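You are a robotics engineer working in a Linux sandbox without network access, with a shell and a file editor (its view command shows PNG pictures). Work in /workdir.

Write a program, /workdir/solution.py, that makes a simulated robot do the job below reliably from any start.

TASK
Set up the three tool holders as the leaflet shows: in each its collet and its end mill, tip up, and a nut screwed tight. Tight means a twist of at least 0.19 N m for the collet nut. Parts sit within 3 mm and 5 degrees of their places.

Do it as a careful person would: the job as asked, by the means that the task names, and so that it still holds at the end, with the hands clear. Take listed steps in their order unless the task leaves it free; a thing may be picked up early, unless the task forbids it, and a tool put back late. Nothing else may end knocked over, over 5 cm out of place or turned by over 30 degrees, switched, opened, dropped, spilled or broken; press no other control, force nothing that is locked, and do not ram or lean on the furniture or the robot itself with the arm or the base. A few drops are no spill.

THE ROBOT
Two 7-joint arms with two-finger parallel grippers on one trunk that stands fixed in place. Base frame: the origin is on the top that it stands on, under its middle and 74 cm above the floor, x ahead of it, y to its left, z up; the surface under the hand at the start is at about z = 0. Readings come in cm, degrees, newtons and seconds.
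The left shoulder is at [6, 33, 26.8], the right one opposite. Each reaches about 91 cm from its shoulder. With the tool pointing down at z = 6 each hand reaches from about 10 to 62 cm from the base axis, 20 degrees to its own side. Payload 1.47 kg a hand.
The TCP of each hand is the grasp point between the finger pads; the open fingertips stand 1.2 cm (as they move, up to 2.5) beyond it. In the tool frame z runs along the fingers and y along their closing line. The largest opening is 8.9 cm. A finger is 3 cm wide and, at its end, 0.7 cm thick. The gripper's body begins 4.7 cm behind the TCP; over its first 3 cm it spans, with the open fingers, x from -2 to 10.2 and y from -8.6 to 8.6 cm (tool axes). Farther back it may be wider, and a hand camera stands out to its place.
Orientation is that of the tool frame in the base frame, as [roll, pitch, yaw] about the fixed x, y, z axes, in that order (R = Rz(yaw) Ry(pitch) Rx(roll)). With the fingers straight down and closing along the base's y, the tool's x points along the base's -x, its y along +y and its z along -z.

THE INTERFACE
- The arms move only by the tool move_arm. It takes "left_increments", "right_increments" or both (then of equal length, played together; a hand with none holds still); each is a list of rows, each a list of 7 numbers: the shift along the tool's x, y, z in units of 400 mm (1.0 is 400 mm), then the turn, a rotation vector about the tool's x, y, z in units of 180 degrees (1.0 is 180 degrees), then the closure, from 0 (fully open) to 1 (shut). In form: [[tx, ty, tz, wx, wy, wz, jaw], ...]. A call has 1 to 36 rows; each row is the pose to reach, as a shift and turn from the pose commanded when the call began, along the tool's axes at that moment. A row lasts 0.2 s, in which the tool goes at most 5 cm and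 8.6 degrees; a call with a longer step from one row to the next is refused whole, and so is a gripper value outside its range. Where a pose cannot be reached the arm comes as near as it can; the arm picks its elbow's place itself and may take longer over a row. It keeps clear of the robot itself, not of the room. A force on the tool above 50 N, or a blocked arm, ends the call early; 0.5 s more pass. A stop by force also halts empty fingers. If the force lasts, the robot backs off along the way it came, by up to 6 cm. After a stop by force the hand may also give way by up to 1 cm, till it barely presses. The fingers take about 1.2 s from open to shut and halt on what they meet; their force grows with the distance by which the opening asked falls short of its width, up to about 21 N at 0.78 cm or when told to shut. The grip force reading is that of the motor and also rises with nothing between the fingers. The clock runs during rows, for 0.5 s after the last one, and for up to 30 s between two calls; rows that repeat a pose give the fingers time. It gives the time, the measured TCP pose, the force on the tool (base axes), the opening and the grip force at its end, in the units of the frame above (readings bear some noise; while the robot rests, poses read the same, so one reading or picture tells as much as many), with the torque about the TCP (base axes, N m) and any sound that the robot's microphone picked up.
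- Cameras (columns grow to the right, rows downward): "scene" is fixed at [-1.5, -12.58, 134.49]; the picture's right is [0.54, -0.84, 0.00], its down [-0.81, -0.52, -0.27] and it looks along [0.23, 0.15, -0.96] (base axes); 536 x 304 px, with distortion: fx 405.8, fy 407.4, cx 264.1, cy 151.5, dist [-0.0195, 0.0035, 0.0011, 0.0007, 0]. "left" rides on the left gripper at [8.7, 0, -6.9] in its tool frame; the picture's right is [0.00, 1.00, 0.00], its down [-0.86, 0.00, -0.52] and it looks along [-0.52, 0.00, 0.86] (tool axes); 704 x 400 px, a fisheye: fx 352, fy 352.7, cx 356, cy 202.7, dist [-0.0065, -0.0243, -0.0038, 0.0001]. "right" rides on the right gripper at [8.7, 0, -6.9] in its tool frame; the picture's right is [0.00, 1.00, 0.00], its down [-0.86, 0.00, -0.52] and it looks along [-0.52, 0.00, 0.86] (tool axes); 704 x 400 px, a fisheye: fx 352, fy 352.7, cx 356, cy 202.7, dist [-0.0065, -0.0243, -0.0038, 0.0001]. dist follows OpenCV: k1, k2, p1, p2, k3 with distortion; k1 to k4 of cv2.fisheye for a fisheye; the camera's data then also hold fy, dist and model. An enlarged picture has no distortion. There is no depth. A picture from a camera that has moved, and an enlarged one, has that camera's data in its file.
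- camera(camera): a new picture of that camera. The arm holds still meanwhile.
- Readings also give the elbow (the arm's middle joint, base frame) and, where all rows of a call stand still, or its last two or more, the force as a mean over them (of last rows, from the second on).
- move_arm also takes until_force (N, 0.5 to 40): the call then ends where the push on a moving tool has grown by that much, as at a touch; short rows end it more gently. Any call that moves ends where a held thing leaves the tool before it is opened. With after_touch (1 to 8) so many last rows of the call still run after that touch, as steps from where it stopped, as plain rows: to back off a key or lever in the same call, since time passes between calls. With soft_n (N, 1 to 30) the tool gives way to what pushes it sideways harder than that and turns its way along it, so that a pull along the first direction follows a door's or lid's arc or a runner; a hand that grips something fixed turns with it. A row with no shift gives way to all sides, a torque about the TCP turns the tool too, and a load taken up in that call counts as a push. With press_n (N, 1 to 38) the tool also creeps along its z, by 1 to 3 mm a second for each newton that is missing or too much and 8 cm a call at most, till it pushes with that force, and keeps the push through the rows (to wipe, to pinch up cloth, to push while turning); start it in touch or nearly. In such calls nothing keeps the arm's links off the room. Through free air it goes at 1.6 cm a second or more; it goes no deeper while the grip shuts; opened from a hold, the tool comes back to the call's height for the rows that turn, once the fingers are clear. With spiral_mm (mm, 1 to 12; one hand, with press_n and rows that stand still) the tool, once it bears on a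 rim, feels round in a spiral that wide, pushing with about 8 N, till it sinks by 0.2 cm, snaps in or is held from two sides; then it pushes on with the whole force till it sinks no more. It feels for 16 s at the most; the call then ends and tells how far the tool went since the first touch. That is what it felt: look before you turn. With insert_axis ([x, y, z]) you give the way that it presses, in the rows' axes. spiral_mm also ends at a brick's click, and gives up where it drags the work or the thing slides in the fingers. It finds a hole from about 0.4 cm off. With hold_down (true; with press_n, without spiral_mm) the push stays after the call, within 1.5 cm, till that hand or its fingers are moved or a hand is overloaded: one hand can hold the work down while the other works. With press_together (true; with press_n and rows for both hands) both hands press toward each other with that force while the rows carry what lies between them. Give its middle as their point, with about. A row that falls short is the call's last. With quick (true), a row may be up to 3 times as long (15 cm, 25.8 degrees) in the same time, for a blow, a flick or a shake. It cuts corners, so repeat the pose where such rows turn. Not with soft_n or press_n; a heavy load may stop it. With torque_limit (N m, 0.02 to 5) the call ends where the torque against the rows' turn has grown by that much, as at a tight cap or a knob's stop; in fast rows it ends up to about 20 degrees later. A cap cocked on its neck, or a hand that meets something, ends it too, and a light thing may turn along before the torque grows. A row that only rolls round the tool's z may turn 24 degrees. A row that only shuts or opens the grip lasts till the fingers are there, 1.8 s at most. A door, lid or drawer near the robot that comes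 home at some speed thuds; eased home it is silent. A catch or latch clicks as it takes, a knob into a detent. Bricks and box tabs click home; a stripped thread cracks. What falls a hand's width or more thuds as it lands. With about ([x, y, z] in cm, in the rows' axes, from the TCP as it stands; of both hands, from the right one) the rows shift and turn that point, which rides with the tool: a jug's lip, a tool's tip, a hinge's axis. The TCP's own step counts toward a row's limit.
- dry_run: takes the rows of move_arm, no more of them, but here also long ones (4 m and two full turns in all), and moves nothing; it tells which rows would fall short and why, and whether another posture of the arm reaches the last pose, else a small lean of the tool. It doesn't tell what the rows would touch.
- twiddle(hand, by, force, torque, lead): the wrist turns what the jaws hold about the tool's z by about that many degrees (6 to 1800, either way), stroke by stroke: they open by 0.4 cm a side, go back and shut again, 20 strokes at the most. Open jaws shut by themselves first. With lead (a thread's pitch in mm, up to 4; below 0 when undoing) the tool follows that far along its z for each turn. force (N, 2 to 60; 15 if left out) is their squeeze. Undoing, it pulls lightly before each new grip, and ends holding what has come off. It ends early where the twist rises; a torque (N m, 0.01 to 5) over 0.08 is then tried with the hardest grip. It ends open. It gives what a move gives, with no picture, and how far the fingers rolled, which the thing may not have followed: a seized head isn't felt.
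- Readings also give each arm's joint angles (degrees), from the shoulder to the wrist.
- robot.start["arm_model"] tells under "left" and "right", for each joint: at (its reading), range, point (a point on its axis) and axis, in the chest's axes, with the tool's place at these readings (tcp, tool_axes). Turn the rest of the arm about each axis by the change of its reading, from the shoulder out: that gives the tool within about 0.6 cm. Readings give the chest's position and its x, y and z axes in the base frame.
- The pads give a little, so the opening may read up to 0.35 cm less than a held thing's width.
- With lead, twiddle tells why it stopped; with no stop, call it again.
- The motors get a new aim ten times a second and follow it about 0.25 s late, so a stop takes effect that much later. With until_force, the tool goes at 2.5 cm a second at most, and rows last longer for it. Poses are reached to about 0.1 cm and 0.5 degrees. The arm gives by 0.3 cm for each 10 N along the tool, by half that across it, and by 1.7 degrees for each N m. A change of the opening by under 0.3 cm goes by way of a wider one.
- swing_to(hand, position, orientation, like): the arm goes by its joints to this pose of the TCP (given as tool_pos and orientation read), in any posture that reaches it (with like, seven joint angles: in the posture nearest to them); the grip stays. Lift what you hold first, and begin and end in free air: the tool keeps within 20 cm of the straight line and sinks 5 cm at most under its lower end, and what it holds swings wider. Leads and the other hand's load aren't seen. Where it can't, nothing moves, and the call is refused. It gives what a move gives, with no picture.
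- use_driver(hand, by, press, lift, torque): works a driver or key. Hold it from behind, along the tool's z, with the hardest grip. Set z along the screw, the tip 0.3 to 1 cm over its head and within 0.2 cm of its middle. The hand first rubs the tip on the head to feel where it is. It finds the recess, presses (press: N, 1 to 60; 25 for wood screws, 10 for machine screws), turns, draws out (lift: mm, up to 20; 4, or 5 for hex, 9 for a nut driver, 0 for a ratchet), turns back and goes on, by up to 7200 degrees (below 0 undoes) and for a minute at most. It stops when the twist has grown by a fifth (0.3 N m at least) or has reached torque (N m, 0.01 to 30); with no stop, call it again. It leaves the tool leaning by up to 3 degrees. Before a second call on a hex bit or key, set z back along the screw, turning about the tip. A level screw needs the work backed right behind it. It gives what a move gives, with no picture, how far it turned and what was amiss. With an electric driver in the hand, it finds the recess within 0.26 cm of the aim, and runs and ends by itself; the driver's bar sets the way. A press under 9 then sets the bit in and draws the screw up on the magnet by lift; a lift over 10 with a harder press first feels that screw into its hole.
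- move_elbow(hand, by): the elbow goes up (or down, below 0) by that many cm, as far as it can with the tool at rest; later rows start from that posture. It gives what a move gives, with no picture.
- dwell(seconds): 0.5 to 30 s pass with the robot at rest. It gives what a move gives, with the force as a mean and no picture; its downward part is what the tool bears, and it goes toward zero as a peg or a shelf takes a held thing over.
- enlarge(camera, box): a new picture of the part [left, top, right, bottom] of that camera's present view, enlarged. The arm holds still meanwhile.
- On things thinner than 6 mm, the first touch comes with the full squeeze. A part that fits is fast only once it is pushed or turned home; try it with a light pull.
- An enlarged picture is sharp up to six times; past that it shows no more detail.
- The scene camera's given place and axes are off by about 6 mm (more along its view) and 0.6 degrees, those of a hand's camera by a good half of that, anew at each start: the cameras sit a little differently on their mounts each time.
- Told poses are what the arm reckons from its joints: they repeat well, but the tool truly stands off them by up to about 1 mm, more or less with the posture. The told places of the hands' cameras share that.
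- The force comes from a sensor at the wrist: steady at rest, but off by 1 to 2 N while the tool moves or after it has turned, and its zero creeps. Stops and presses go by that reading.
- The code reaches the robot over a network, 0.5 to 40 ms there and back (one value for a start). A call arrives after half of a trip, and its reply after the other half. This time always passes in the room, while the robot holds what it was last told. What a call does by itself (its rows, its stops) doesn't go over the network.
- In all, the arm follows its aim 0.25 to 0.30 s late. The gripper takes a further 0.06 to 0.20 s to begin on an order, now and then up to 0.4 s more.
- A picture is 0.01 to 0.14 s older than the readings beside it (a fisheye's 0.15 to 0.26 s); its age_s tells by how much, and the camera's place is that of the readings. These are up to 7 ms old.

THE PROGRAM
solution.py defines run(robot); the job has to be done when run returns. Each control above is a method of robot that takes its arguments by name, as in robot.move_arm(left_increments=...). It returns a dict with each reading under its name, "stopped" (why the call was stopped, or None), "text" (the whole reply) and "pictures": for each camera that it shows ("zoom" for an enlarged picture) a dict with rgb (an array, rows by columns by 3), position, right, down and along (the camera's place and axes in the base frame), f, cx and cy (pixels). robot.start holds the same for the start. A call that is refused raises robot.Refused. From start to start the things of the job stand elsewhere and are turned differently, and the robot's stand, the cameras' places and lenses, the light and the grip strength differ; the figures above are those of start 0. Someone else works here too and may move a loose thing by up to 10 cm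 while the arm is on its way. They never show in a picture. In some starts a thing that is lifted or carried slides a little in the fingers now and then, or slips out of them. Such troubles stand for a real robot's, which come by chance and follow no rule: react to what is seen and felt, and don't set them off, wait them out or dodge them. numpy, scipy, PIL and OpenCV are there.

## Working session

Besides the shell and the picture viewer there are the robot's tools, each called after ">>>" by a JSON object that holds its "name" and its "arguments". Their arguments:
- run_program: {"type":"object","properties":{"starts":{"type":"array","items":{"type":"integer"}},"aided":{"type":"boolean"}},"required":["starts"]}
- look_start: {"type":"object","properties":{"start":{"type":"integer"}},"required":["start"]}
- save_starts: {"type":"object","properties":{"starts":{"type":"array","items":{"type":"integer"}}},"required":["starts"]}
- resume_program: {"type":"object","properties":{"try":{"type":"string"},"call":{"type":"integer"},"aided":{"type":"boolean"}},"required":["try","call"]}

Start 0 reads:
time_s: 0.0
left_tool_pos: [38.18, 8.43, 28.55]
left_orientation: [180.0, 0.0, -179.9]
left_force: [0.0, 0.0, 0.0]
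left_moment: [0.0, 0.0, 0.0]
left_gripper_width: 8.88
left_finger_force: 0.1
left_joint angles: [36.6, -14.1, 0.7, 122.2, 0.2, 72.0, -142.7]
left_elbow: [4.3, 34.21, 56.51]
right_tool_pos: [40.56, -22.17, 30.84]
right_orientation: [-179.9, -0.1, 180.0]
right_force: [0.0, 0.0, 0.0]
right_moment: [0.0, 0.0, 0.0]
right_gripper_width: 8.88
right_finger_force: 0.0
right_joint angles: [77.9, -36.2, -45.6, 124.6, -25.2, 83.4, -138.4]
right_elbow: [6.7, -47.82, 52.61]
chest position: [-0.0, 0.01, 26.79]
chest axes: [[1.0, 0.0004, 0.0], [-0.0004, 1.0, 0.0], [0.0, 0.0, 1.0]]
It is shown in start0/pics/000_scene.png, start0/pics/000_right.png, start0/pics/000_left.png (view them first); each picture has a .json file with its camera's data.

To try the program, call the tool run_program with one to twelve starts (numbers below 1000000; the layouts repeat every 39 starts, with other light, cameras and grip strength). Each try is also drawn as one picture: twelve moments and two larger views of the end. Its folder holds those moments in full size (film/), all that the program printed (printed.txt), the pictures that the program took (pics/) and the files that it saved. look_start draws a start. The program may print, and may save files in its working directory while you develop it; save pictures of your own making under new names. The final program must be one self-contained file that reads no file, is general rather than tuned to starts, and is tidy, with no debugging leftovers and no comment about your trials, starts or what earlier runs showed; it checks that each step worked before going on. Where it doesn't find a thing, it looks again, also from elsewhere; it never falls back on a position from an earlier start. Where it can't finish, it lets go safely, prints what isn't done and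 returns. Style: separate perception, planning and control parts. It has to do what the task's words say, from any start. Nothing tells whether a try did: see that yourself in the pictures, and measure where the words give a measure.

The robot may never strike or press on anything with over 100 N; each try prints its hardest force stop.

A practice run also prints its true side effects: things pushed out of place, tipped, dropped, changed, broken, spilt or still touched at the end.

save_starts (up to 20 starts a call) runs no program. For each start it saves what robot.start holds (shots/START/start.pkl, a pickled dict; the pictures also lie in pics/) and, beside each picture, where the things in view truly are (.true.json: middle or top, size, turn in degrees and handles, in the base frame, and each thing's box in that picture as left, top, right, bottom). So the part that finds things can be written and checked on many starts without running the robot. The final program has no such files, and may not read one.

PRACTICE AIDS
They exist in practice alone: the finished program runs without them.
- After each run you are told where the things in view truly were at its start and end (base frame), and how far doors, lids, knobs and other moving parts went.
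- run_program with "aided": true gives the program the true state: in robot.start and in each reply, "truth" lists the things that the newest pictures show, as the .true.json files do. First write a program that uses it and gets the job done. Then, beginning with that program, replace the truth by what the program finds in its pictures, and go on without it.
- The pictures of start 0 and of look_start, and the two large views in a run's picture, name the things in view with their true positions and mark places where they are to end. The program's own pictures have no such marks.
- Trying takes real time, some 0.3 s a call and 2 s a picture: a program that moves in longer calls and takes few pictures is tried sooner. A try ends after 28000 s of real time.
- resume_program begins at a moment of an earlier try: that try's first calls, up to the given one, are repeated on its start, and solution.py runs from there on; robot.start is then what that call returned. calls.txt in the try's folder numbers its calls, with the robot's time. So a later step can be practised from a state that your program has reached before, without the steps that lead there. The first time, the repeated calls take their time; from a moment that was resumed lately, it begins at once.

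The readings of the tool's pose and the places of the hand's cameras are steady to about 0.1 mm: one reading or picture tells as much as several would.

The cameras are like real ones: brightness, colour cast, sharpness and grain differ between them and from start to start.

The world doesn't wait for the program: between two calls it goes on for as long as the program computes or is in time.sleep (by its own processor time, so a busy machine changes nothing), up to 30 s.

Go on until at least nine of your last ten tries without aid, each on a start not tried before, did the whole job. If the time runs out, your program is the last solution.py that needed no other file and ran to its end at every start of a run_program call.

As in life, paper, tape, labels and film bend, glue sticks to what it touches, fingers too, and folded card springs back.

```bash
cd /workdir; ls -laR . | head -50; cat start0/pics/*.json; nproc; free -g; python3 -V
```

```text
.:
total 16
drwxr-xr-x  4 agent agent 4096 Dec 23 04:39 .
drwxr-xr-x 22 root  root  4096 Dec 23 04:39 ..
drwxr-xr-x  2 agent agent 4096 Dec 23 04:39 pics
drwxr-xr-x  3 agent agent 4096 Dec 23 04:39 start0

./pics:
total 8
drwxr-xr-x 2 agent agent 4096 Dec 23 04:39 .
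drwxr-xr-x 4 agent agent 4096 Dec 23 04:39 ..

./start0:
total 12
drwxr-xr-x 3 agent agent 4096 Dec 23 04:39 .
drwxr-xr-x 4 agent agent 4096 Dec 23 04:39 ..
drwxr-xr-x 2 agent agent 4096 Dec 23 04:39 pics

./start0/pics:
total 972
drwxr-xr-x 2 agent agent   4096 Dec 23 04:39 .
drwxr-xr-x 3 agent agent   4096 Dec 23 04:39 ..
-rw-r--r-- 1 agent agent    269 Jan  1  1970 000_left.json
-rw-r--r-- 1 agent agent 356501 Jan  1  1970 000_left.png
-rw-r--r-- 1 agent agent    273 Jan  1  1970 000_right.json
-rw-r--r-- 1 agent agent 375054 Jan  1  1970 000_right.png
-rw-r--r-- 1 agent agent    273 Jan  1  1970 000_scene.json
-rw-r--r-- 1 agent agent 237453 Jan  1  1970 000_scene.png
{"position": [29.59, 8.43, 35.41], "right": [-0.0017, 1.0, 0.0002], "down": [0.8565, 0.0013, 0.5162], "along": [0.5162, 0.0011, -0.8565], "f": 352.0, "cx": 356.0, "cy": 202.7, "fy": 352.7, "dist": [-0.0065, -0.0243, -0.0038, 0.0001], "model": "fisheye", "age_s": 0.228}{"position": [31.87, -22.08, 37.75], "right": [-0.0015, 1.0, -0.0024], "down": [0.8568, 0.0024, 0.5157], "along": [0.5157, -0.0013, -0.8568], "f": 352.0, "cx": 356.0, "cy": 202.7, "fy": 352.7, "dist": [-0.0065, -0.0243, -0.0038, 0.0001], "model": "fisheye", "age_s": 0.193}{"position": [-1.5, -12.58, 134.49], "right": [0.5412, -0.8409, 0.0], "down": [-0.8097, -0.5212, -0.2697], "along": [0.2268, 0.146, -0.9629], "f": 405.8, "cx": 264.1, "cy": 151.5, "fy": 407.4, "dist": [-0.0195, 0.0035, 0.0011, 0.0007, 0], "model": "radial", "age_s": 0.121}2
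               total        used        free      shared  buff/cache   available
Mem:               3           0           3           0           0           3
Swap:              0           0           0
Python 3.13.15
```

View /workdir/start0/pics/000_scene.png

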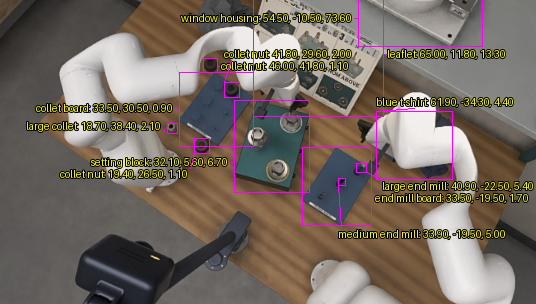

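View /workdir/start0/pics/000_right.png

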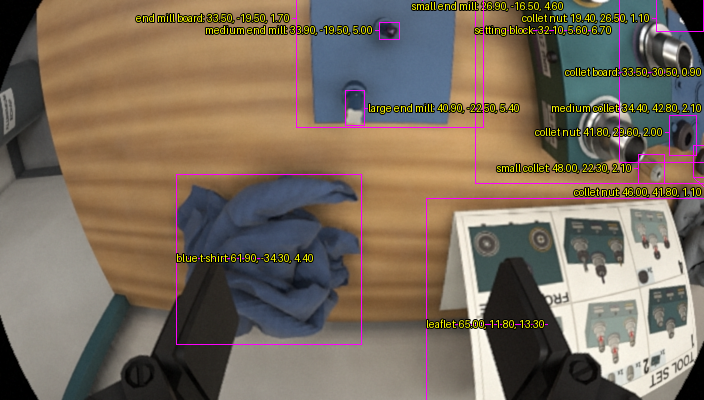

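View /workdir/start0/pics/000_left.png

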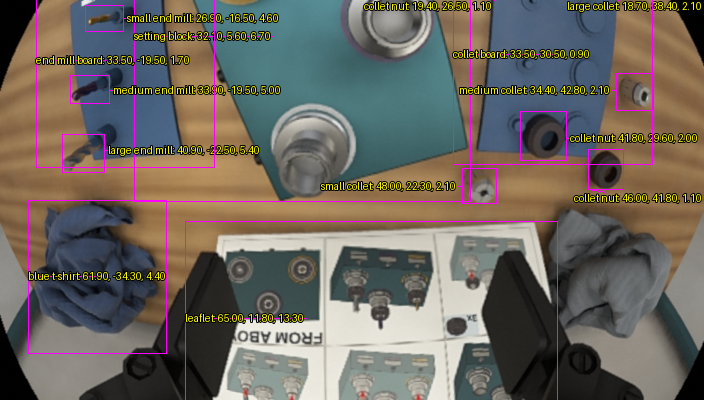

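>>> {"name": "save_starts", "arguments": {"starts": [0,1,2,3,4,5,6,7,8,9,10,11,12,13,14,15,16,17,18,19]}}

```text
shots/0: start.pkl, pics/000_scene.true.json, pics/000_right.true.json, pics/000_left.true.json
shots/1: start.pkl, pics/000_scene.true.json, pics/000_right.true.json, pics/000_left.true.json
shots/2: start.pkl, pics/000_scene.true.json, pics/000_right.true.json, pics/000_left.true.json
shots/3: start.pkl, pics/000_scene.true.json, pics/000_right.true.json, pics/000_left.true.json
shots/4: start.pkl, pics/000_scene.true.json, pics/000_right.true.json, pics/000_left.true.json
shots/5: start.pkl, pics/000_scene.true.json, pics/000_right.true.json, pics/000_left.true.json
shots/6: start.pkl, pics/000_scene.true.json, pics/000_right.true.json, pics/000_left.true.json
shots/7: start.pkl, pics/000_scene.true.json, pics/000_right.true.json, pics/000_left.true.json
shots/8: start.pkl, pics/000_scene.true.json, pics/000_right.true.json, pics/000_left.true.json
shots/9: start.pkl, pics/000_scene.true.json, pics/000_right.true.json, pics/000_left.true.json
shots/10: start.pkl, pics/000_scene.true.json, pics/000_right.true.json, pics/000_left.true.json
shots/11: start.pkl, pics/000_scene.true.json, pics/000_right.true.json, pics/000_left.true.json
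shots/12: start.pkl, pics/000_scene.true.json, pics/000_right.true.json, pics/000_left.true.json
shots/13: start.pkl, pics/000_scene.true.json, pics/000_right.true.json, pics/000_left.true.json
shots/14: start.pkl, pics/000_scene.true.json, pics/000_right.true.json, pics/000_left.true.json
shots/15: start.pkl, pics/000_scene.true.json, pics/000_right.true.json, pics/000_left.true.json
shots/16: start.pkl, pics/000_scene.true.json, pics/000_right.true.json, pics/000_left.true.json
shots/17: start.pkl, pics/000_scene.true.json, pics/000_right.true.json, pics/000_left.true.json
shots/18: start.pkl, pics/000_scene.true.json, pics/000_right.true.json, pics/000_left.true.json
shots/19: start.pkl, pics/000_scene.true.json, pics/000_right.true.json, pics/000_left.true.json
```

>>> {"name": "look_start", "arguments": {"start": 1}}

```text
time_s: 0.0
left_tool_pos: [38.3, 8.37, 29.16]
left_orientation: [-180.0, 0.0, -179.9]
left_force: [0.0, 0.0, 0.0]
left_moment: [0.0, 0.0, 0.0]
left_gripper_width: 8.88
left_finger_force: 0.0
left_joint angles: [47.7, -14.2, -9.2, 121.1, -2.4, 72.9, -140.5]
left_elbow: [5.1, 35.21, 56.52]
right_tool_pos: [35.24, -17.12, 36.55]
right_orientation: [-180.0, 0.0, -179.9]
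right_force: [0.0, 0.0, 0.0]
right_moment: [0.0, 0.0, 0.0]
right_gripper_width: 8.88
right_finger_force: 0.1
right_joint angles: [63.5, -31.4, -24.8, 120.0, -12.7, 89.0, -137.9]
right_elbow: [2.99, -44.02, 54.29]
chest position: [0.01, -0.0, 26.81]
chest axes: [[1.0, 0.0, 0.0], [0.0, 1.0, 0.0], [0.0, 0.0, 1.0]]
pictures: runs/002_start1/pics/000_scene.png, runs/002_start1/pics/000_right.png, runs/002_start1/pics/000_left.png
```

>>> {"name": "save_starts", "arguments": {"starts": [20,21,22,23,24,25,26,27,28,29,30,31,32,33,34,35,36,37,38,39]}}

```text
shots/20: start.pkl, pics/000_scene.true.json, pics/000_right.true.json, pics/000_left.true.json
shots/21: start.pkl, pics/000_scene.true.json, pics/000_right.true.json, pics/000_left.true.json
shots/22: start.pkl, pics/000_scene.true.json, pics/000_right.true.json, pics/000_left.true.json
shots/23: start.pkl, pics/000_scene.true.json, pics/000_right.true.json, pics/000_left.true.json
shots/24: start.pkl, pics/000_scene.true.json, pics/000_right.true.json, pics/000_left.true.json
shots/25: start.pkl, pics/000_scene.true.json, pics/000_right.true.json, pics/000_left.true.json
shots/26: start.pkl, pics/000_scene.true.json, pics/000_right.true.json, pics/000_left.true.json
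shots/27: start.pkl, pics/000_scene.true.json, pics/000_right.true.json, pics/000_left.true.json
shots/28: start.pkl, pics/000_scene.true.json, pics/000_right.true.json, pics/000_left.true.json
shots/29: start.pkl, pics/000_scene.true.json, pics/000_right.true.json, pics/000_left.true.json
shots/30: start.pkl, pics/000_scene.true.json, pics/000_right.true.json, pics/000_left.true.json
shots/31: start.pkl, pics/000_scene.true.json, pics/000_right.true.json, pics/000_left.true.json
shots/32: start.pkl, pics/000_scene.true.json, pics/000_right.true.json, pics/000_left.true.json
shots/33: start.pkl, pics/000_scene.true.json, pics/000_right.true.json, pics/000_left.true.json
shots/34: start.pkl, pics/000_scene.true.json, pics/000_right.true.json, pics/000_left.true.json
shots/35: start.pkl, pics/000_scene.true.json, pics/000_right.true.json, pics/000_left.true.json
shots/36: start.pkl, pics/000_scene.true.json, pics/000_right.true.json, pics/000_left.true.json
shots/37: start.pkl, pics/000_scene.true.json, pics/000_right.true.json, pics/000_left.true.json
shots/38: start.pkl, pics/000_scene.true.json, pics/000_right.true.json, pics/000_left.true.json
shots/39: start.pkl, pics/000_scene.true.json, pics/000_right.true.json, pics/000_left.true.json
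```

```bash
cd /workdir; ls shots/0 shots/0/pics; cat shots/0/pics/000_scene.true.json; echo; cat shots/0/pics/000_left.true.json; python3 -c "
import pickle
d=pickle.load(open('shots/0/start.pkl','rb'))
for k,v in d.items():
    if k!='pictures': print(k, v)
for k,v in d['pictures'].items():
    print(k,{a:(b if a!='rgb' else b.shape) for a,b in v.items()})
"; pip list 2>/dev/null
```

```text
shots/0:
pics
start.pkl

shots/0/pics:
000_left.json
000_left.png
000_left.true.json
000_right.json
000_right.png
000_right.true.json
000_scene.json
000_scene.png
000_scene.true.json
{"time_s": 0.0, "things": [{"name": "setting block", "centre": [32.1, 5.6, 6.7], "size": [26.0, 19.1, 13.3], "yaw": 18.0, "tilt": 0, "foot_top_z": [0.0, 13.3], "box": [234, 100, 309, 192]}, {"name": "small collet", "centre": [48.0, 22.3, 2.1], "size": [3.0, 3.0, 4.1], "yaw": 167.0, "tilt": 0, "foot_top_z": [0.0, 4.1]}, {"name": "small end mill", "centre": [26.9, -16.5, 4.6], "size": [0.8, 0.8, 7.5], "yaw": -90.0, "tilt": 0, "foot_top_z": [0.8, 8.3]}, {"name": "medium collet", "centre": [34.4, 42.8, 2.1], "size": [3.0, 3.0, 4.1], "yaw": -142.0, "tilt": 0, "foot_top_z": [0.0, 4.1]}, {"name": "medium end mill", "centre": [33.9, -19.5, 5.0], "size": [1.2, 1.2, 8.3], "yaw": -90.0, "tilt": 0, "foot_top_z": [0.8, 9.1], "box": [338, 178, 345, 185]}, {"name": "large collet", "centre": [18.7, 38.4, 2.1], "size": [3.0, 3.0, 4.1], "yaw": -27.0, "tilt": 0, "foot_top_z": [0.0, 4.1], "box": [167, 123, 177, 133]}, {"name": "large end mill", "centre": [40.9, -22.5, 5.4], "size": [1.6, 1.6, 9.2], "yaw": -90.0, "tilt": 0, "foot_top_z": [0.8, 10.0], "box": [356, 163, 366, 172]}, {"name": "collet nut", "centre": [46.0, 41.8, 1.1], "size": [5.0, 5.0, 2.2], "yaw": -174.0, "tilt": 0, "foot_top_z": [0.0, 2.3], "box": [203, 58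, 217, 72]}, {"name": "collet nut", "centre": [19.4, 26.5, 1.1], "size": [5.0, 5.0, 2.2], "yaw": 114.0, "tilt": 0, "foot_top_z": [0.0, 2.3], "box": [194, 138, 209, 153]}, {"name": "collet nut", "centre": [41.8, 29.6, 2.0], "size": [5.0, 5.0, 2.2], "yaw": -177.0, "tilt": 2, "foot_top_z": [0.8, 3.3], "box": [224, 82, 239, 97]}, {"name": "end mill board", "centre": [33.5, -19.5, 1.7], "size": [15.0, 22.0, 3.4], "yaw": -90.0, "tilt": 0, "foot_top_z": [0.0, 3.4], "box": [302, 147, 371, 225]}, {"name": "leaflet", "centre": [65.0, 11.8, 13.3], "size": [42.0, 19.3, 26.5], "yaw": -87.0, "tilt": 0, "foot_top_z": [0.0, 26.5], "box": [253, -6, 383, 116]}, {"name": "collet board", "centre": [33.5, 30.5, 0.9], "size": [17.0, 22.0, 1.8], "yaw": -90.0, "tilt": 0, "foot_top_z": [0.0, 1.8], "box": [179, 72, 253, 146]}, {"name": "blue t-shirt", "centre": [61.9, -34.3, 4.4], "corners": [[50.5, -24.2, 3.9], [52.1, -43.7, 0.2], [70.6, -41.5, 4.7], [67.7, -23.5, 1.3]], "top_z": 14.2, "own_corners": [[61.8, -22.0, 0.2], [62.6, -36.2, 0.1], [52.3, -24.1, 0.1], [67.6, -27.1, 0.1]], "lies_open": 0.13, "neck": [58.5, -47.9, 0.5], "box": [376, 111, 452, 179]}, {"name": "window housing", "centre": [54.5, -10.5, 73.6], "size": [19.0, 14.0, 7.2], "yaw": -90.0, "tilt": 0, "foot_top_z": [70.0, 77.2], "box": [358, -6, 482, 46]}]}
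{"time_s": 0.0, "things": [{"name": "setting block", "centre": [32.1, 5.6, 6.7], "size": [26.0, 19.1, 13.3], "yaw": 18.0, "tilt": 0, "foot_top_z": [0.0, 13.3], "box": [134, -125, 470, 201]}, {"name": "small collet", "centre": [48.0, 22.3, 2.1], "size": [3.0, 3.0, 4.1], "yaw": 167.0, "tilt": 0, "foot_top_z": [0.0, 4.1], "box": [462, 168, 496, 203]}, {"name": "small end mill", "centre": [26.9, -16.5, 4.6], "size": [0.8, 0.8, 7.5], "yaw": -90.0, "tilt": 0, "foot_top_z": [0.8, 8.3], "box": [85, 5, 123, 31]}, {"name": "medium collet", "centre": [34.4, 42.8, 2.1], "size": [3.0, 3.0, 4.1], "yaw": -142.0, "tilt": 0, "foot_top_z": [0.0, 4.1], "box": [616, 73, 653, 110]}, {"name": "medium end mill", "centre": [33.9, -19.5, 5.0], "size": [1.2, 1.2, 8.3], "yaw": -90.0, "tilt": 0, "foot_top_z": [0.8, 9.1], "box": [70, 75, 109, 103]}, {"name": "large collet", "centre": [18.7, 38.4, 2.1], "size": [3.0, 3.0, 4.1], "yaw": -27.0, "tilt": 0, "foot_top_z": [0.0, 4.1], "box": [590, -64, 648, -7]}, {"name": "large end mill", "centre": [40.9, -22.5, 5.4], "size": [1.6, 1.6, 9.2], "yaw": -90.0, "tilt": 0, "foot_top_z": [0.8, 10.0], "box": [62, 134, 104, 172]}, {"name": "collet nut", "centre": [46.0, 41.8, 1.1], "size": [5.0, 5.0, 2.2], "yaw": -174.0, "tilt": 0, "foot_top_z": [0.0, 2.3], "box": [588, 149, 623, 189]}, {"name": "collet nut", "centre": [19.4, 26.5, 1.1], "size": [5.0, 5.0, 2.2], "yaw": 114.0, "tilt": 0, "foot_top_z": [0.0, 2.3], "box": [498, -93, 568, -30]}, {"name": "collet nut", "centre": [41.8, 29.6, 2.0], "size": [5.0, 5.0, 2.2], "yaw": -177.0, "tilt": 2, "foot_top_z": [0.8, 3.3], "box": [520, 111, 566, 160]}, {"name": "end mill board", "centre": [33.5, -19.5, 1.7], "size": [15.0, 22.0, 3.4], "yaw": -90.0, "tilt": 0, "foot_top_z": [0.0, 3.4], "box": [36, -46, 214, 167]}, {"name":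 "leaflet", "centre": [65.0, 11.8, 13.3], "size": [42.0, 19.3, 26.5], "yaw": -87.0, "tilt": 0, "foot_top_z": [0.0, 26.5], "box": [185, 221, 557, 411]}, {"name": "collet board", "centre": [33.5, 30.5, 0.9], "size": [17.0, 22.0, 1.8], "yaw": -90.0, "tilt": 0, "foot_top_z": [0.0, 1.8], "box": [453, -53, 652, 164]}, {"name": "blue t-shirt", "centre": [61.9, -34.3, 4.4], "corners": [[50.5, -24.2, 3.9], [52.1, -43.7, 0.2], [70.6, -41.5, 4.7], [67.7, -23.5, 1.3]], "top_z": 14.2, "own_corners": [[61.8, -22.0, 0.2], [62.6, -36.2, 0.1], [52.3, -24.1, 0.1], [67.6, -27.1, 0.1]], "lies_open": 0.13, "neck": [58.5, -47.9, 0.5], "box": [28, 200, 166, 353]}, {"name": "window housing", "centre": [54.5, -10.5, 73.6], "size": [19.0, 14.0, 7.2], "yaw": -90.0, "tilt": 0, "foot_top_z": [70.0, 77.2]}]}stopped None
text time_s: 0.0
left_tool_pos: [38.18, 8.43, 28.55]
left_orientation: [180.0, 0.0, -179.9]
left_force: [0.0, 0.0, 0.0]
left_moment: [0.0, 0.0, 0.0]
left_gripper_width: 8.88
left_finger_force: 0.1
left_joint angles: [36.6, -14.1, 0.7, 122.2, 0.2, 72.0, -142.7]
left_elbow: [4.3, 34.21, 56.51]
right_tool_pos: [40.56, -22.17, 30.84]
right_orientation: [-179.9, -0.1, 180.0]
right_force: [0.0, 0.0, 0.0]
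right_moment: [0.0, 0.0, 0.0]
right_gripper_width: 8.88
right_finger_force: 0.0
right_joint angles: [77.9, -36.2, -45.6, 124.6, -25.2, 83.4, -138.4]
right_elbow: [6.7, -47.82, 52.61]
chest position: [-0.0, 0.01, 26.79]
chest axes: [[1.0, 0.0004, 0.0], [-0.0004, 1.0, 0.0], [0.0, 0.0, 1.0]]
time_s 0.0
left_tool_pos [38.18, 8.43, 28.55]
left_orientation [180.0, 0.0, -179.9]
left_force [0.0, 0.0, 0.0]
left_moment [0.0, 0.0, 0.0]
left_gripper_width 8.88
left_finger_force 0.1
left_joint angles [36.6, -14.1, 0.7, 122.2, 0.2, 72.0, -142.7]
left_elbow [4.3, 34.21, 56.51]
right_tool_pos [40.56, -22.17, 30.84]
right_orientation [-179.9, -0.1, 180.0]
right_force [0.0, 0.0, 0.0]
right_moment [0.0, 0.0, 0.0]
right_gripper_width 8.88
right_finger_force 0.0
right_joint angles [77.9, -36.2, -45.6, 124.6, -25.2, 83.4, -138.4]
right_elbow [6.7, -47.82, 52.61]
chest position [-0.0, 0.01, 26.79]
chest axes [[1.0, 0.0004, 0.0], [-0.0004, 1.0, 0.0], [0.0, 0.0, 1.0]]
arm_model {'left': {'at': [36.64, -14.09, 0.66, 122.18, 0.18, 71.96, -142.75], 'range': [[-175.0, 175.0], [-116.0, 118.0], [-175.0, 175.0], [-3.0, 181.0], [-175.0, 175.0], [-95.0, 178.0], [-175.0, 175.0]], 'point': [[6.0, 33.0, 0.0], [6.0, 33.0, 0.0], [0.27, 37.26, 28.42], [4.32, 34.17, 29.7], [32.15, 13.0, 26.44], [32.15, 13.0, 26.44], [38.2, 8.41, 16.73]], 'axis': [[0.0, 0.0, -1.0], [0.5967, 0.8024, 0.0], [0.1954, -0.1453, -0.9699], [0.6056, 0.7957, 0.0028], [-0.757, 0.575, 0.3104], [0.6049, 0.7963, -0.0002], [0.0007, -0.0003, 1.0]], 'slides': [False, False, False, False, False, False, False], 'tcp': [38.19, 8.41, 1.75], 'tool_axes': [[-1.0, -0.0006, 0.0007], [-0.0006, 1.0, 0.0003], [-0.0007, 0.0003, -1.0]]}, 'right': {'at': [77.87, -36.24, -45.58, 124.62, -25.21, 83.36, -138.44], 'range': [[-175.0, 175.0], [-116.0, 118.0], [-175.0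, 175.0], [-3.0, 181.0], [-175.0, 175.0], [-95.0, 178.0], [-175.0, 175.0]], 'point': [[6.0, -33.0, 0.0], [6.0, -33.0, 0.0], [2.36, -49.93, 23.63], [6.65, -47.83, 25.81], [34.9, -27.17, 28.74], [34.9, -27.17, 28.74], [40.57, -22.15, 19.03]], 'axis': [[0.0, 0.0, 1.0], [-0.9777, 0.2102, 0.0], [-0.1243, -0.578, 0.8065], [-0.5632, 0.7103, 0.4223], [0.7429, 0.659, -0.1177], [-0.6637, 0.748, -0.0009], [-0.001, -0.0021, -1.0]], 'slides': [False, False, False, False, False, False, False], 'tcp': [40.56, -22.18, 4.05], 'tool_axes': [[-1.0, -0.0004, 0.001], [-0.0004, 1.0, -0.0021], [-0.001, -0.0021, -1.0]]}}
scene {'position': array([ -1.5 , -12.58, 134.49]), 'right': array([ 0.5412, -0.8409,  0.    ]), 'down': array([-0.8097, -0.5212, -0.2697]), 'along': array([ 0.2268,  0.146 , -0.9629]), 'f': 405.8, 'cx': 264.1, 'cy': 151.5, 'fy': 407.4, 'dist': array([-0.0195,  0.0035,  0.0011,  0.0007,  0.    ]), 'model': 'radial', 'age_s': 0.121, 'rgb': (304, 536, 3)}
right {'position': array([ 31.87, -22.08,  37.75]), 'right': array([-0.0015,  1.    , -0.0024]), 'down': array([0.8568, 0.0024, 0.5157]), 'along': array([ 0.5157, -0.0013, -0.8568]), 'f': 352.0, 'cx': 356.0, 'cy': 202.7, 'fy': 352.7, 'dist': array([-0.0065, -0.0243, -0.0038,  0.0001]), 'model': 'fisheye', 'age_s': 0.193, 'rgb': (400, 704, 3)}
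left {'position': array([29.59,  8.43, 35.41]), 'right': array([-1.7e-03,  1.0e+00,  2.0e-04]), 'down': array([0.8565, 0.0013, 0.5162]), 'along': array([ 0.5162,  0.0011, -0.8565]), 'f': 352.0, 'cx': 356.0, 'cy': 202.7, 'fy': 352.7, 'dist': array([-0.0065, -0.0243, -0.0038,  0.0001]), 'model': 'fisheye', 'age_s': 0.228, 'rgb': (400, 704, 3)}
```

```bash
cd /workdir; python3 -c "
import numpy,scipy,cv2,PIL
print(numpy.__version__,scipy.__version__,cv2.__version__,PIL.__version__)
"; python3 -c "import matplotlib" ; python3 -c "import torch"; python3 -c "import sklearn"; which gcc g++ cc
mkdir -p tmp; cat > tmp/mont.py <<'E'
import cv2,numpy as np,sys
def mont(files,cols,out,scale=1.0,labels=None):
    ims=[cv2.imread(f) if isinstance(f,str) else f for f in files]
    h=max(i.shape[0] for i in ims); w=max(i.shape[1] for i in ims)
    rows=(len(ims)+cols-1)//cols
    M=np.zeros((rows*h,cols*w,3),np.uint8)
    for k,i in enumerate(ims):
        i=i.copy()
        if labels: cv2.putText(i,str(labels[k]),(4,16),0,0.55,(0,255,255),2)
        M[k//cols*h:k//cols*h+i.shape[0],k%cols*w:k%cols*w+i.shape[1]]=i
    if scale!=1: M=cv2.resize(M,None,fx=scale,fy=scale,interpolation=cv2.INTER_AREA if scale<1 else cv2.INTER_CUBIC)
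    cv2.imwrite(out,M)
E
python3 -c "
import sys; sys.path.insert(0,'tmp')
from mont import mont
for a in (0,12,24):
    mont([f'shots/{i}/pics/000_scene.png' for i in range(a,a+12)],3,f'tmp/m{a}.png',labels=list(range(a,a+12)))
mont([f'shots/{i}/pics/000_left.png' for i in range(0,6)],2,f'tmp/l0.png',labels=list(range(0,6)))
"
python3 - <<'E'
import json,glob
for s in range(40):
    T={}
    for c in ('scene','left','right'):
        for t in json.load(open(f'/workdir/shots/{s}/pics/000_{c}.true.json'))['things']:
            T[(t['name'],tuple(t.get('centre',())))]=t
    print(s)
    for (n,c),t in sorted(T.items()):
        if s<6 or n in('setting block','leaflet','end mill board','collet board'): print('   ',n,c,t.get('size'),t.get('yaw'),t.get('tilt'),t.get('foot_top_z'))
E
```

```text
2.3.5 1.16.1 4.12.0 12.3.0
0
    blue t-shirt (61.9, -34.3, 4.4) None None None None
    collet board (33.5, 30.5, 0.9) [17.0, 22.0, 1.8] -90.0 0 [0.0, 1.8]
    collet nut (19.4, 26.5, 1.1) [5.0, 5.0, 2.2] 114.0 0 [0.0, 2.3]
    collet nut (41.8, 29.6, 2.0) [5.0, 5.0, 2.2] -177.0 2 [0.8, 3.3]
    collet nut (46.0, 41.8, 1.1) [5.0, 5.0, 2.2] -174.0 0 [0.0, 2.3]
    end mill board (33.5, -19.5, 1.7) [15.0, 22.0, 3.4] -90.0 0 [0.0, 3.4]
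    large collet (18.7, 38.4, 2.1) [3.0, 3.0, 4.1] -27.0 0 [0.0, 4.1]
    large end mill (40.9, -22.5, 5.4) [1.6, 1.6, 9.2] -90.0 0 [0.8, 10.0]
    leaflet (65.0, 11.8, 13.3) [42.0, 19.3, 26.5] -87.0 0 [0.0, 26.5]
    medium collet (34.4, 42.8, 2.1) [3.0, 3.0, 4.1] -142.0 0 [0.0, 4.1]
    medium end mill (33.9, -19.5, 5.0) [1.2, 1.2, 8.3] -90.0 0 [0.8, 9.1]
    setting block (32.1, 5.6, 6.7) [26.0, 19.1, 13.3] 18.0 0 [0.0, 13.3]
    small collet (48.0, 22.3, 2.1) [3.0, 3.0, 4.1] 167.0 0 [0.0, 4.1]
    small end mill (26.9, -16.5, 4.6) [0.8, 0.8, 7.5] -90.0 0 [0.8, 8.3]
    window housing (54.5, -10.5, 73.6) [19.0, 14.0, 7.2] -90.0 0 [70.0, 77.2]
1
    collet board (33.5, 30.5, 0.9) [17.0, 22.0, 1.8] -90.0 0 [0.0, 1.8]
    collet nut (20.7, 23.0, 1.6) [5.0, 5.0, 2.2] 158.0 11 [-0.2, 3.3]
    collet nut (24.9, 44.3, 1.1) [5.0, 5.0, 2.2] -101.0 0 [0.0, 2.3]
    collet nut (45.3, 33.0, 1.8) [5.0, 5.0, 2.2] -5.0 16 [-0.1, 3.6]
    end mill board (36.6, -19.3, 1.7) [15.0, 22.0, 3.4] -89.0 0 [0.0, 3.4]
    large collet (28.4, 23.6, 2.9) [3.0, 3.0, 4.1] 156.0 0 [0.8, 4.9]
    large end mill (44.0, -22.2, 5.4) [1.6, 1.6, 9.2] -89.0 0 [0.8, 10.0]
    leaflet (64.3, 11.5, 13.3) [42.0, 19.3, 26.5] -95.0 0 [0.0, 26.5]
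    medium collet (49.5, 3.3, 2.1) [3.0, 3.0, 4.1] -62.0 0 [0.0, 4.1]
    medium end mill (37.0, -19.3, 5.0) [1.2, 1.2, 8.3] -89.0 0 [0.8, 9.1]
    setting block (24.9, 7.7, 6.7) [26.0, 19.1, 13.3] 0.0 0 [0.0, 13.3]
    small collet (34.3, 40.5, 2.1) [3.0, 3.0, 4.1] -23.0 0 [0.0, 4.1]
    small end mill (29.9, -16.5, 4.6) [0.8, 0.8, 7.5] -89.0 0 [0.8, 8.3]
2
    blue t-shirt (61.9, -39.3, 4.4) None None None None
    collet board (33.5, 25.5, 0.9) [17.0, 22.0, 1.8] -90.0 0 [0.0, 1.8]
    collet nut (20.3, 29.5, 1.5) [5.0, 5.0, 2.2] 16.0 10 [-0.1, 3.2]
    collet nut (34.0, 21.1, 1.9) [5.0, 5.0, 2.2] 54.0 0 [0.8, 3.1]
    collet nut (46.3, 28.8, 1.6) [5.0, 5.0, 2.2] 135.0 11 [-0.2, 3.4]
    end mill board (32.7, -24.0, 1.7) [15.0, 22.0, 3.4] -87.0 0 [0.0, 3.4]
    large collet (46.4, 19.4, 2.1) [3.0, 3.0, 4.1] 17.0 0 [0.0, 4.1]
    large end mill (40.3, -26.6, 5.4) [1.6, 1.6, 9.2] -87.0 0 [0.8, 10.0]
    leaflet (65.4, 5.1, 13.3) [42.0, 19.3, 26.5] -87.0 0 [0.0, 26.5]
    medium collet (19.2, 22.2, 2.1) [3.0, 3.0, 4.1] 3.0 0 [0.0, 4.1]
    medium end mill (33.1, -24.0, 5.0) [1.2, 1.2, 8.3] -87.0 0 [0.8, 9.1]
    setting block (29.8, 0.7, 6.7) [26.0, 19.1, 13.3] 79.0 0 [0.0, 13.3]
    small collet (49.6, -1.4, 2.1) [3.0, 3.0, 4.1] -93.0 0 [0.0, 4.1]
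    small end mill (26.0, -21.4, 4.6) [0.8, 0.8, 7.5] -87.0 0 [0.8, 8.3]
3
    blue t-shirt (61.9, -34.3, 4.4) None None None None
    collet board (33.5, 30.5, 0.9) [17.0, 22.0, 1.8] -90.0 0 [0.0, 1.8]
    collet nut (18.9, 26.6, 1.1) [5.0, 5.0, 2.2] 66.0 0 [0.0, 2.3]
    collet nut (30.0, 31.4, 2.0) [5.0, 5.0, 2.2] 76.0 3 [0.8, 3.3]
    collet nut (38.2, 30.4, 1.9) [5.0, 5.0, 2.2] 57.0 0 [0.8, 3.1]
    end mill board (33.2, -18.9, 1.7) [15.0, 22.0, 3.4] -86.0 0 [0.0, 3.4]
    large collet (48.9, 11.7, 2.1) [3.0, 3.0, 4.1] 34.0 0 [0.0, 4.1]
    large end mill (40.8, -21.4, 5.4) [1.6, 1.6, 9.2] -86.0 0 [0.8, 10.0]
    leaflet (64.7, 11.9, 13.3) [42.0, 19.3, 26.5] -95.0 0 [0.0, 26.5]
    medium collet (46.3, 42.9, 2.1) [3.0, 3.0, 4.1] -74.0 0 [0.0, 4.1]
    medium end mill (33.6, -18.9, 5.0) [1.2, 1.2, 8.3] -86.0 0 [0.8, 9.1]
    setting block (27.4, 5.1, 6.7) [26.0, 19.1, 13.3] -166.0 0 [0.0, 13.3]
    small collet (28.7, 41.0, 2.1) [3.0, 3.0, 4.1] 39.0 0 [0.0, 4.1]
    small end mill (26.4, -16.4, 4.6) [0.8, 0.8, 7.5] -86.0 0 [0.8, 8.3]
4
    blue t-shirt (61.9, -44.3, 4.4) None None None None
    collet board (33.5, 20.5, 0.9) [17.0, 22.0, 1.8] -90.0 0 [0.0, 1.8]
    collet nut (22.7, 31.1, 1.5) [5.0, 5.0, 2.2] 142.0 10 [-0.2, 3.3]
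    collet nut (34.3, 32.0, 1.1) [5.0, 5.0, 2.2] -165.0 0 [0.0, 2.3]
    collet nut (46.0, 18.1, 1.6) [5.0, 5.0, 2.2] 39.0 12 [-0.2, 3.5]
    end mill board (35.4, -29.4, 1.7) [15.0, 22.0, 3.4] -91.0 0 [0.0, 3.4]
    grey t-shirt (61.4, 35.2, 5.4) None None None None
    large collet (17.5, 10.9, 2.1) [3.0, 3.0, 4.1] 89.0 0 [0.0, 4.1]
    large end mill (42.7, -32.5, 5.4) [1.6, 1.6, 9.2] -91.0 0 [0.8, 10.0]
    leaflet (63.4, -3.2, 13.3) [42.0, 19.3, 26.5] -89.0 0 [0.0, 26.5]
    medium collet (49.6, -10.1, 2.1) [3.0, 3.0, 4.1] -177.0 0 [0.0, 4.1]
    medium end mill (35.8, -29.5, 5.0) [1.2, 1.2, 8.3] -91.0 0 [0.8, 9.1]
    setting block (27.4, -6.2, 6.7) [26.0, 19.1, 13.3] -5.0 0 [0.0, 13.3]
    small collet (45.3, -3.2, 2.1) [3.0, 3.0, 4.1] 160.0 0 [0.0, 4.1]
    small end mill (28.8, -26.4, 4.6) [0.8, 0.8, 7.5] -91.0 0 [0.8, 8.3]
5
    blue t-shirt (61.9, -34.3, 4.4) None None None None
    collet board (33.5, 30.5, 0.9) [17.0, 22.0, 1.8] -90.0 0 [0.0, 1.8]
    collet nut (43.8, 4.4, 1.1) [5.0, 5.0, 2.2] 173.0 0 [0.0, 2.3]
    collet nut (44.1, 41.8, 1.1) [5.0, 5.0, 2.2] 17.0 0 [0.0, 2.3]
    collet nut (44.9, 14.3, 1.1) [5.0, 5.0, 2.2] -44.0 0 [0.0, 2.3]
    end mill board (33.5, -19.5, 1.7) [15.0, 22.0, 3.4] -90.0 0 [0.0, 3.4]
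    large collet (42.4, 22.4, 2.9) [3.0, 3.0, 4.1] 165.0 0 [0.8, 4.9]
    large end mill (40.9, -22.5, 5.4) [1.6, 1.6, 9.2] -90.0 0 [0.8, 10.0]
    leaflet (66.4, 2.8, 13.3) [42.0, 19.3, 26.5] -89.0 0 [0.0, 26.5]
    medium collet (31.6, 42.1, 2.1) [3.0, 3.0, 4.1] -131.0 0 [0.0, 4.1]
    medium end mill (33.9, -19.5, 5.0) [1.2, 1.2, 8.3] -90.0 0 [0.8, 9.1]
    setting block (20.9, 5.2, 6.7) [26.0, 19.1, 13.3] 73.0 0 [0.0, 13.3]
    small collet (43.9, 28.2, 2.9) [3.0, 3.0, 4.1] 113.0 0 [0.8, 4.9]
    small end mill (26.9, -16.5, 4.6) [0.8, 0.8, 7.5] -90.0 0 [0.8, 8.3]
6
    collet board (33.5, 30.5, 0.9) [17.0, 22.0, 1.8] -90.0 0 [0.0, 1.8]
    end mill board (33.5, -19.5, 1.7) [15.0, 22.0, 3.4] -90.0 0 [0.0, 3.4]
    leaflet (63.9, 5.0, 13.3) [42.0, 19.3, 26.5] -90.0 0 [0.0, 26.5]
    setting block (30.2, 5.6, 6.7) [26.0, 19.1, 13.3] 16.0 0 [0.0, 13.3]
7
    collet board (33.5, 20.5, 0.9) [17.0, 22.0, 1.8] -90.0 0 [0.0, 1.8]
    end mill board (33.5, -29.5, 1.7) [15.0, 22.0, 3.4] -90.0 0 [0.0, 3.4]
    leaflet (62.3, 1.0, 13.3) [42.0, 19.3, 26.5] -87.0 0 [0.0, 26.5]
    setting block (32.0, -5.0, 6.7) [26.0, 19.1, 13.3] -90.0 0 [0.0, 13.3]
8
    collet board (33.5, 20.5, 0.9) [17.0, 22.0, 1.8] -90.0 0 [0.0, 1.8]
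    end mill board (33.9, -29.6, 1.7) [15.0, 22.0, 3.4] -93.0 0 [0.0, 3.4]
    leaflet (64.4, -9.9, 13.3) [42.0, 19.3, 26.5] -93.0 0 [0.0, 26.5]
    setting block (32.0, -6.8, 6.7) [26.0, 19.1, 13.3] -89.0 0 [0.0, 13.3]
9
    collet board (33.5, 30.5, 0.9) [17.0, 22.0, 1.8] -90.0 0 [0.0, 1.8]
    end mill board (35.1, -19.1, 1.7) [15.0, 22.0, 3.4] -87.0 0 [0.0, 3.4]
    leaflet (62.6, 6.1, 13.3) [42.0, 19.3, 26.5] -90.0 0 [0.0, 26.5]
    setting block (17.6, 3.6, 6.7) [26.0, 19.1, 13.3] 89.0 0 [0.0, 13.3]
10
    collet board (33.5, 30.5, 0.9) [17.0, 22.0, 1.8] -90.0 0 [0.0, 1.8]
    end mill board (33.5, -19.5, 1.7) [15.0, 22.0, 3.4] -90.0 0 [0.0, 3.4]
    leaflet (63.9, 2.4, 13.3) [42.0, 19.3, 26.5] -91.0 0 [0.0, 26.5]
    setting block (29.2, 2.9, 6.7) [26.0, 19.1, 13.3] 8.0 0 [0.0, 13.3]
11
    collet board (33.5, 25.5, 0.9) [17.0, 22.0, 1.8] -90.0 0 [0.0, 1.8]
    end mill board (33.5, -24.5, 1.7) [15.0, 22.0, 3.4] -90.0 0 [0.0, 3.4]
    leaflet (62.9, 4.3, 13.3) [42.0, 19.3, 26.5] -88.0 0 [0.0, 26.5]
    setting block (31.9, 0.0, 6.7) [26.0, 19.1, 13.3] -90.0 0 [0.0, 13.3]
12
    collet board (33.4, 25.3, 0.9) [17.0, 22.0, 1.8] -90.0 0 [0.0, 1.8]
    end mill board (33.5, -24.5, 1.7) [15.0, 22.0, 3.4] -90.0 0 [0.0, 3.4]
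    leaflet (64.4, -3.3, 13.3) [42.0, 19.3, 26.5] -95.0 0 [0.0, 26.5]
    setting block (27.7, 1.9, 6.7) [26.0, 19.1, 13.3] -17.0 0 [0.0, 13.3]
13
    collet board (33.7, 15.3, 0.9) [17.0, 22.0, 1.8] -91.0 0 [0.0, 1.8]
    end mill board (33.5, -34.5, 1.7) [15.0, 22.0, 3.4] -90.0 0 [0.0, 3.4]
    leaflet (64.9, -5.3, 13.3) [42.0, 19.3, 26.5] -89.0 0 [0.0, 26.5]
    setting block (32.4, -8.9, 6.7) [26.0, 19.1, 13.3] -93.0 0 [0.0, 13.3]
14
    collet board (33.5, 20.5, 0.9) [17.0, 22.0, 1.8] -90.0 0 [0.0, 1.8]
    end mill board (33.5, -29.5, 1.7) [15.0, 22.0, 3.4] -90.0 0 [0.0, 3.4]
    leaflet (65.3, -0.6, 13.3) [42.0, 19.3, 26.5] -86.0 0 [0.0, 26.5]
    setting block (24.1, -4.3, 6.7) [26.0, 19.1, 13.3] -165.0 0 [0.0, 13.3]
15
    collet board (33.5, 30.5, 0.9) [17.0, 22.0, 1.8] -90.0 0 [0.0, 1.8]
    end mill board (33.8, -18.6, 1.7) [15.0, 22.0, 3.4] -85.0 0 [0.0, 3.4]
    leaflet (63.5, 11.2, 13.3) [42.0, 19.3, 26.5] -89.0 0 [0.0, 26.5]
    setting block (28.9, 8.4, 6.7) [26.0, 19.1, 13.3] -170.0 0 [0.0, 13.3]
16
    collet board (33.5, 30.5, 0.9) [17.0, 22.0, 1.8] -90.0 0 [0.0, 1.8]
    end mill board (33.5, -19.5, 1.7) [15.0, 22.0, 3.4] -90.0 0 [0.0, 3.4]
    leaflet (64.0, 1.1, 13.3) [42.0, 19.3, 26.5] -85.0 0 [0.0, 26.5]
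    setting block (26.4, 5.4, 6.7) [26.0, 19.1, 13.3] -79.0 0 [0.0, 13.3]
17
    end mill board (33.5, -24.5, 1.7) [15.0, 22.0, 3.4] -90.0 0 [0.0, 3.4]
    leaflet (64.2, -3.3, 13.3) [42.0, 19.3, 26.5] -87.0 0 [0.0, 26.5]
    setting block (32.9, 1.6, 6.7) [26.0, 19.1, 13.3] -92.0 0 [0.0, 13.3]
18
    collet board (28.5, 31.0, 0.9) [17.0, 22.0, 1.8] -90.0 0 [0.0, 1.8]
    end mill board (28.5, -19.5, 1.7) [15.0, 22.0, 3.4] -90.0 0 [0.0, 3.4]
    leaflet (58.1, 12.9, 13.3) [42.0, 19.3, 26.5] -90.0 0 [0.0, 26.5]
    setting block (28.1, 2.7, 6.7) [26.0, 19.1, 13.3] 93.0 0 [0.0, 13.3]
19
    collet board (33.5, 20.5, 0.9) [17.0, 22.0, 1.8] -90.0 0 [0.0, 1.8]
    end mill board (35.6, -30.4, 1.7) [15.0, 22.0, 3.4] -100.0 0 [0.0, 3.4]
    setting block (35.3, -5.1, 6.7) [26.0, 19.1, 13.3] -165.0 0 [0.0, 13.3]
20
    collet board (33.5, 30.5, 0.9) [17.0, 22.0, 1.8] -90.0 0 [0.0, 1.8]
    end mill board (33.5, -19.5, 1.7) [15.0, 22.0, 3.4] -90.0 0 [0.0, 3.4]
    leaflet (67.2, 1.9, 13.3) [42.0, 19.3, 26.5] -90.0 0 [0.0, 26.5]
    setting block (33.2, 4.7, 6.7) [26.0, 19.1, 13.3] -82.0 0 [0.0, 13.3]
21
    collet board (33.0, 15.6, 0.9) [17.0, 22.0, 1.8] -92.0 0 [0.0, 1.8]
    end mill board (34.7, -34.4, 1.7) [15.0, 22.0, 3.4] -93.0 0 [0.0, 3.4]
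    leaflet (65.4, -12.2, 13.3) [42.0, 19.3, 26.5] -87.0 0 [0.0, 26.5]
    setting block (22.1, -10.3, 6.7) [26.0, 19.1, 13.3] 21.0 0 [0.0, 13.3]
22
    collet board (28.5, 30.5, 0.9) [17.0, 22.0, 1.8] -90.0 0 [0.0, 1.8]
    end mill board (28.5, -19.5, 1.7) [15.0, 22.0, 3.4] -90.0 0 [0.0, 3.4]
    leaflet (60.9, 4.7, 13.3) [42.0, 19.3, 26.5] -93.0 0 [0.0, 26.5]
    setting block (33.0, 4.1, 6.7) [26.0, 19.1, 13.3] -78.0 0 [0.0, 13.3]
23
    collet board (33.5, 25.5, 0.9) [17.0, 22.0, 1.8] -90.0 0 [0.0, 1.8]
    end mill board (33.7, -24.8, 1.7) [15.0, 22.0, 3.4] -95.0 0 [0.0, 3.4]
    leaflet (61.8, -0.6, 13.3) [42.0, 19.3, 26.5] -100.0 0 [0.0, 26.5]
    setting block (33.8, 0.1, 6.7) [26.0, 19.1, 13.3] -85.0 0 [0.0, 13.3]
24
    collet board (33.5, 30.5, 0.9) [17.0, 22.0, 1.8] -90.0 0 [0.0, 1.8]
    end mill board (33.5, -19.5, 1.7) [15.0, 22.0, 3.4] -90.0 0 [0.0, 3.4]
    leaflet (65.1, 4.8, 13.3) [42.0, 19.3, 26.5] -90.0 0 [0.0, 26.5]
    setting block (33.1, 8.2, 6.7) [26.0, 19.1, 13.3] -176.0 0 [0.0, 13.3]
25
    collet board (33.5, 20.5, 0.9) [17.0, 22.0, 1.8] -90.0 0 [0.0, 1.8]
    end mill board (34.4, -29.0, 1.7) [15.0, 22.0, 3.4] -87.0 0 [0.0, 3.4]
    leaflet (64.9, 0.5, 13.3) [42.0, 19.3, 26.5] -87.0 0 [0.0, 26.5]
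    setting block (32.6, -4.5, 6.7) [26.0, 19.1, 13.3] -86.0 0 [0.0, 13.3]
26
    collet board (28.5, 25.5, 0.9) [17.0, 22.0, 1.8] -90.0 0 [0.0, 1.8]
    end mill board (28.5, -24.5, 1.7) [15.0, 22.0, 3.4] -90.0 0 [0.0, 3.4]
    leaflet (58.2, -4.8, 13.3) [42.0, 19.3, 26.5] -87.0 0 [0.0, 26.5]
    setting block (26.9, 0.3, 6.7) [26.0, 19.1, 13.3] -13.0 0 [0.0, 13.3]
27
    end mill board (24.2, -29.1, 1.7) [15.0, 22.0, 3.4] -89.0 0 [0.0, 3.4]
    leaflet (54.9, -8.9, 13.3) [42.0, 19.3, 26.5] -86.0 0 [0.0, 26.5]
    setting block (20.1, -5.4, 6.7) [26.0, 19.1, 13.3] -91.0 0 [0.0, 13.3]
28
    collet board (33.5, 25.5, 0.9) [17.0, 22.0, 1.8] -90.0 0 [0.0, 1.8]
    end mill board (35.4, -23.7, 1.7) [15.0, 22.0, 3.4] -86.0 0 [0.0, 3.4]
    leaflet (62.1, -3.4, 13.3) [42.0, 19.3, 26.5] -89.0 0 [0.0, 26.5]
    setting block (33.5, 0.3, 6.7) [26.0, 19.1, 13.3] -92.0 0 [0.0, 13.3]
29
    collet board (33.5, 30.5, 0.9) [17.0, 22.0, 1.8] -90.0 0 [0.0, 1.8]
    end mill board (34.8, -19.8, 1.7) [15.0, 22.0, 3.4] -93.0 0 [0.0, 3.4]
    leaflet (63.4, 8.3, 13.3) [42.0, 19.3, 26.5] -91.0 0 [0.0, 26.5]
    setting block (21.2, 3.6, 6.7) [26.0, 19.1, 13.3] 94.0 0 [0.0, 13.3]
30
    collet board (28.5, 15.5, 0.9) [17.0, 22.0, 1.8] -90.0 0 [0.0, 1.8]
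    end mill board (28.5, -34.5, 1.7) [15.0, 22.0, 3.4] -90.0 0 [0.0, 3.4]
    leaflet (60.2, -3.9, 13.3) [42.0, 19.3, 26.5] -90.0 0 [0.0, 26.5]
    setting block (28.2, -7.8, 6.7) [26.0, 19.1, 13.3] -169.0 0 [0.0, 13.3]
31
    collet board (33.8, 29.8, 0.9) [17.0, 22.0, 1.8] -90.0 0 [0.0, 1.8]
    end mill board (33.5, -19.5, 1.7) [15.0, 22.0, 3.4] -90.0 0 [0.0, 3.4]
    leaflet (63.0, 3.6, 13.3) [42.0, 19.3, 26.5] -92.0 0 [0.0, 26.5]
    setting block (26.2, 4.6, 6.7) [26.0, 19.1, 13.3] -149.0 0 [0.0, 13.3]
32
    collet board (28.5, 20.5, 0.9) [17.0, 22.0, 1.8] -90.0 0 [0.0, 1.8]
    end mill board (28.5, -29.5, 1.7) [15.0, 22.0, 3.4] -90.0 0 [0.0, 3.4]
    leaflet (59.9, -4.3, 13.3) [42.0, 19.3, 26.5] -90.0 0 [0.0, 26.5]
    setting block (23.1, -5.0, 6.7) [26.0, 19.1, 13.3] -108.0 0 [0.0, 13.3]
33
    collet board (28.5, 20.5, 0.9) [17.0, 22.0, 1.8] -90.0 0 [0.0, 1.8]
    end mill board (30.4, -28.7, 1.7) [15.0, 22.0, 3.4] -87.0 0 [0.0, 3.4]
    leaflet (59.1, -8.4, 13.3) [42.0, 19.3, 26.5] -93.0 0 [0.0, 26.5]
    setting block (27.1, -3.6, 6.7) [26.0, 19.1, 13.3] -89.0 0 [0.0, 13.3]
34
    collet board (33.5, 20.5, 0.9) [17.0, 22.0, 1.8] -90.0 0 [0.0, 1.8]
    end mill board (33.5, -29.5, 1.7) [15.0, 22.0, 3.4] -90.0 0 [0.0, 3.4]
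    leaflet (64.0, 0.9, 13.3) [42.0, 19.3, 26.5] -95.0 0 [0.0, 26.5]
    setting block (35.6, -4.7, 6.7) [26.0, 19.1, 13.3] 109.0 0 [0.0, 13.3]
35
    collet board (28.1, 23.8, 0.9) [17.0, 22.0, 1.8] -89.0 0 [0.0, 1.8]
    end mill board (29.5, -23.7, 1.7) [15.0, 22.0, 3.4] -84.0 0 [0.0, 3.4]
    leaflet (61.4, 2.2, 13.3) [42.0, 19.3, 26.5] -91.0 0 [0.0, 26.5]
    setting block (26.9, 0.0, 6.7) [26.0, 19.1, 13.3] -90.0 0 [0.0, 13.3]
36
    end mill board (28.5, -24.5, 1.7) [15.0, 22.0, 3.4] -90.0 0 [0.0, 3.4]
    leaflet (59.4, -2.6, 13.3) [42.0, 19.3, 26.5] -89.0 0 [0.0, 26.5]
    setting block (26.9, 0.0, 6.7) [26.0, 19.1, 13.3] -90.0 0 [0.0, 13.3]
37
    collet board (28.4, 25.0, 0.9) [17.0, 22.0, 1.8] -90.0 0 [0.0, 1.8]
    end mill board (29.3, -25.3, 1.7) [15.0, 22.0, 3.4] -99.0 0 [0.0, 3.4]
    leaflet (58.4, 2.9, 13.3) [42.0, 19.3, 26.5] -93.0 0 [0.0, 26.5]
    setting block (23.6, -0.3, 6.7) [26.0, 19.1, 13.3] 172.0 0 [0.0, 13.3]
38
    collet board (28.5, 15.5, 0.9) [17.0, 22.0, 1.8] -90.0 0 [0.0, 1.8]
    end mill board (28.1, -34.6, 1.7) [15.0, 22.0, 3.4] -94.0 0 [0.0, 3.4]
    leaflet (60.1, -8.5, 13.3) [42.0, 19.3, 26.5] -86.0 0 [0.0, 26.5]
    setting block (26.9, -10.0, 6.7) [26.0, 19.1, 13.3] -90.0 0 [0.0, 13.3]
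39
    collet board (33.5, 30.5, 0.9) [17.0, 22.0, 1.8] -90.0 0 [0.0, 1.8]
    end mill board (33.5, -19.5, 1.7) [15.0, 22.0, 3.4] -90.0 0 [0.0, 3.4]
    leaflet (65.0, 11.8, 13.3) [42.0, 19.3, 26.5] -87.0 0 [0.0, 26.5]
    setting block (32.1, 5.6, 6.7) [26.0, 19.1, 13.3] 18.0 0 [0.0, 13.3]Traceback (most recent call last):
  File "<string>", line 1, in <module>
    import matplotlib
ModuleNotFoundError: No module named 'matplotlib'
Traceback (most recent call last):
  File "<string>", line 1, in <module>
    import torch
ModuleNotFoundError: No module named 'torch'
Traceback (most recent call last):
  File "<string>", line 1, in <module>
    import sklearn
ModuleNotFoundError: No module named 'sklearn'
which: no gcc in (/usr/local/sbin:/usr/local/bin:/usr/sbin:/usr/bin:/sbin:/bin)
which: no g++ in (/usr/local/sbin:/usr/local/bin:/usr/sbin:/usr/bin:/sbin:/bin)
which: no cc in (/usr/local/sbin:/usr/local/bin:/usr/sbin:/usr/bin:/sbin:/bin)
```

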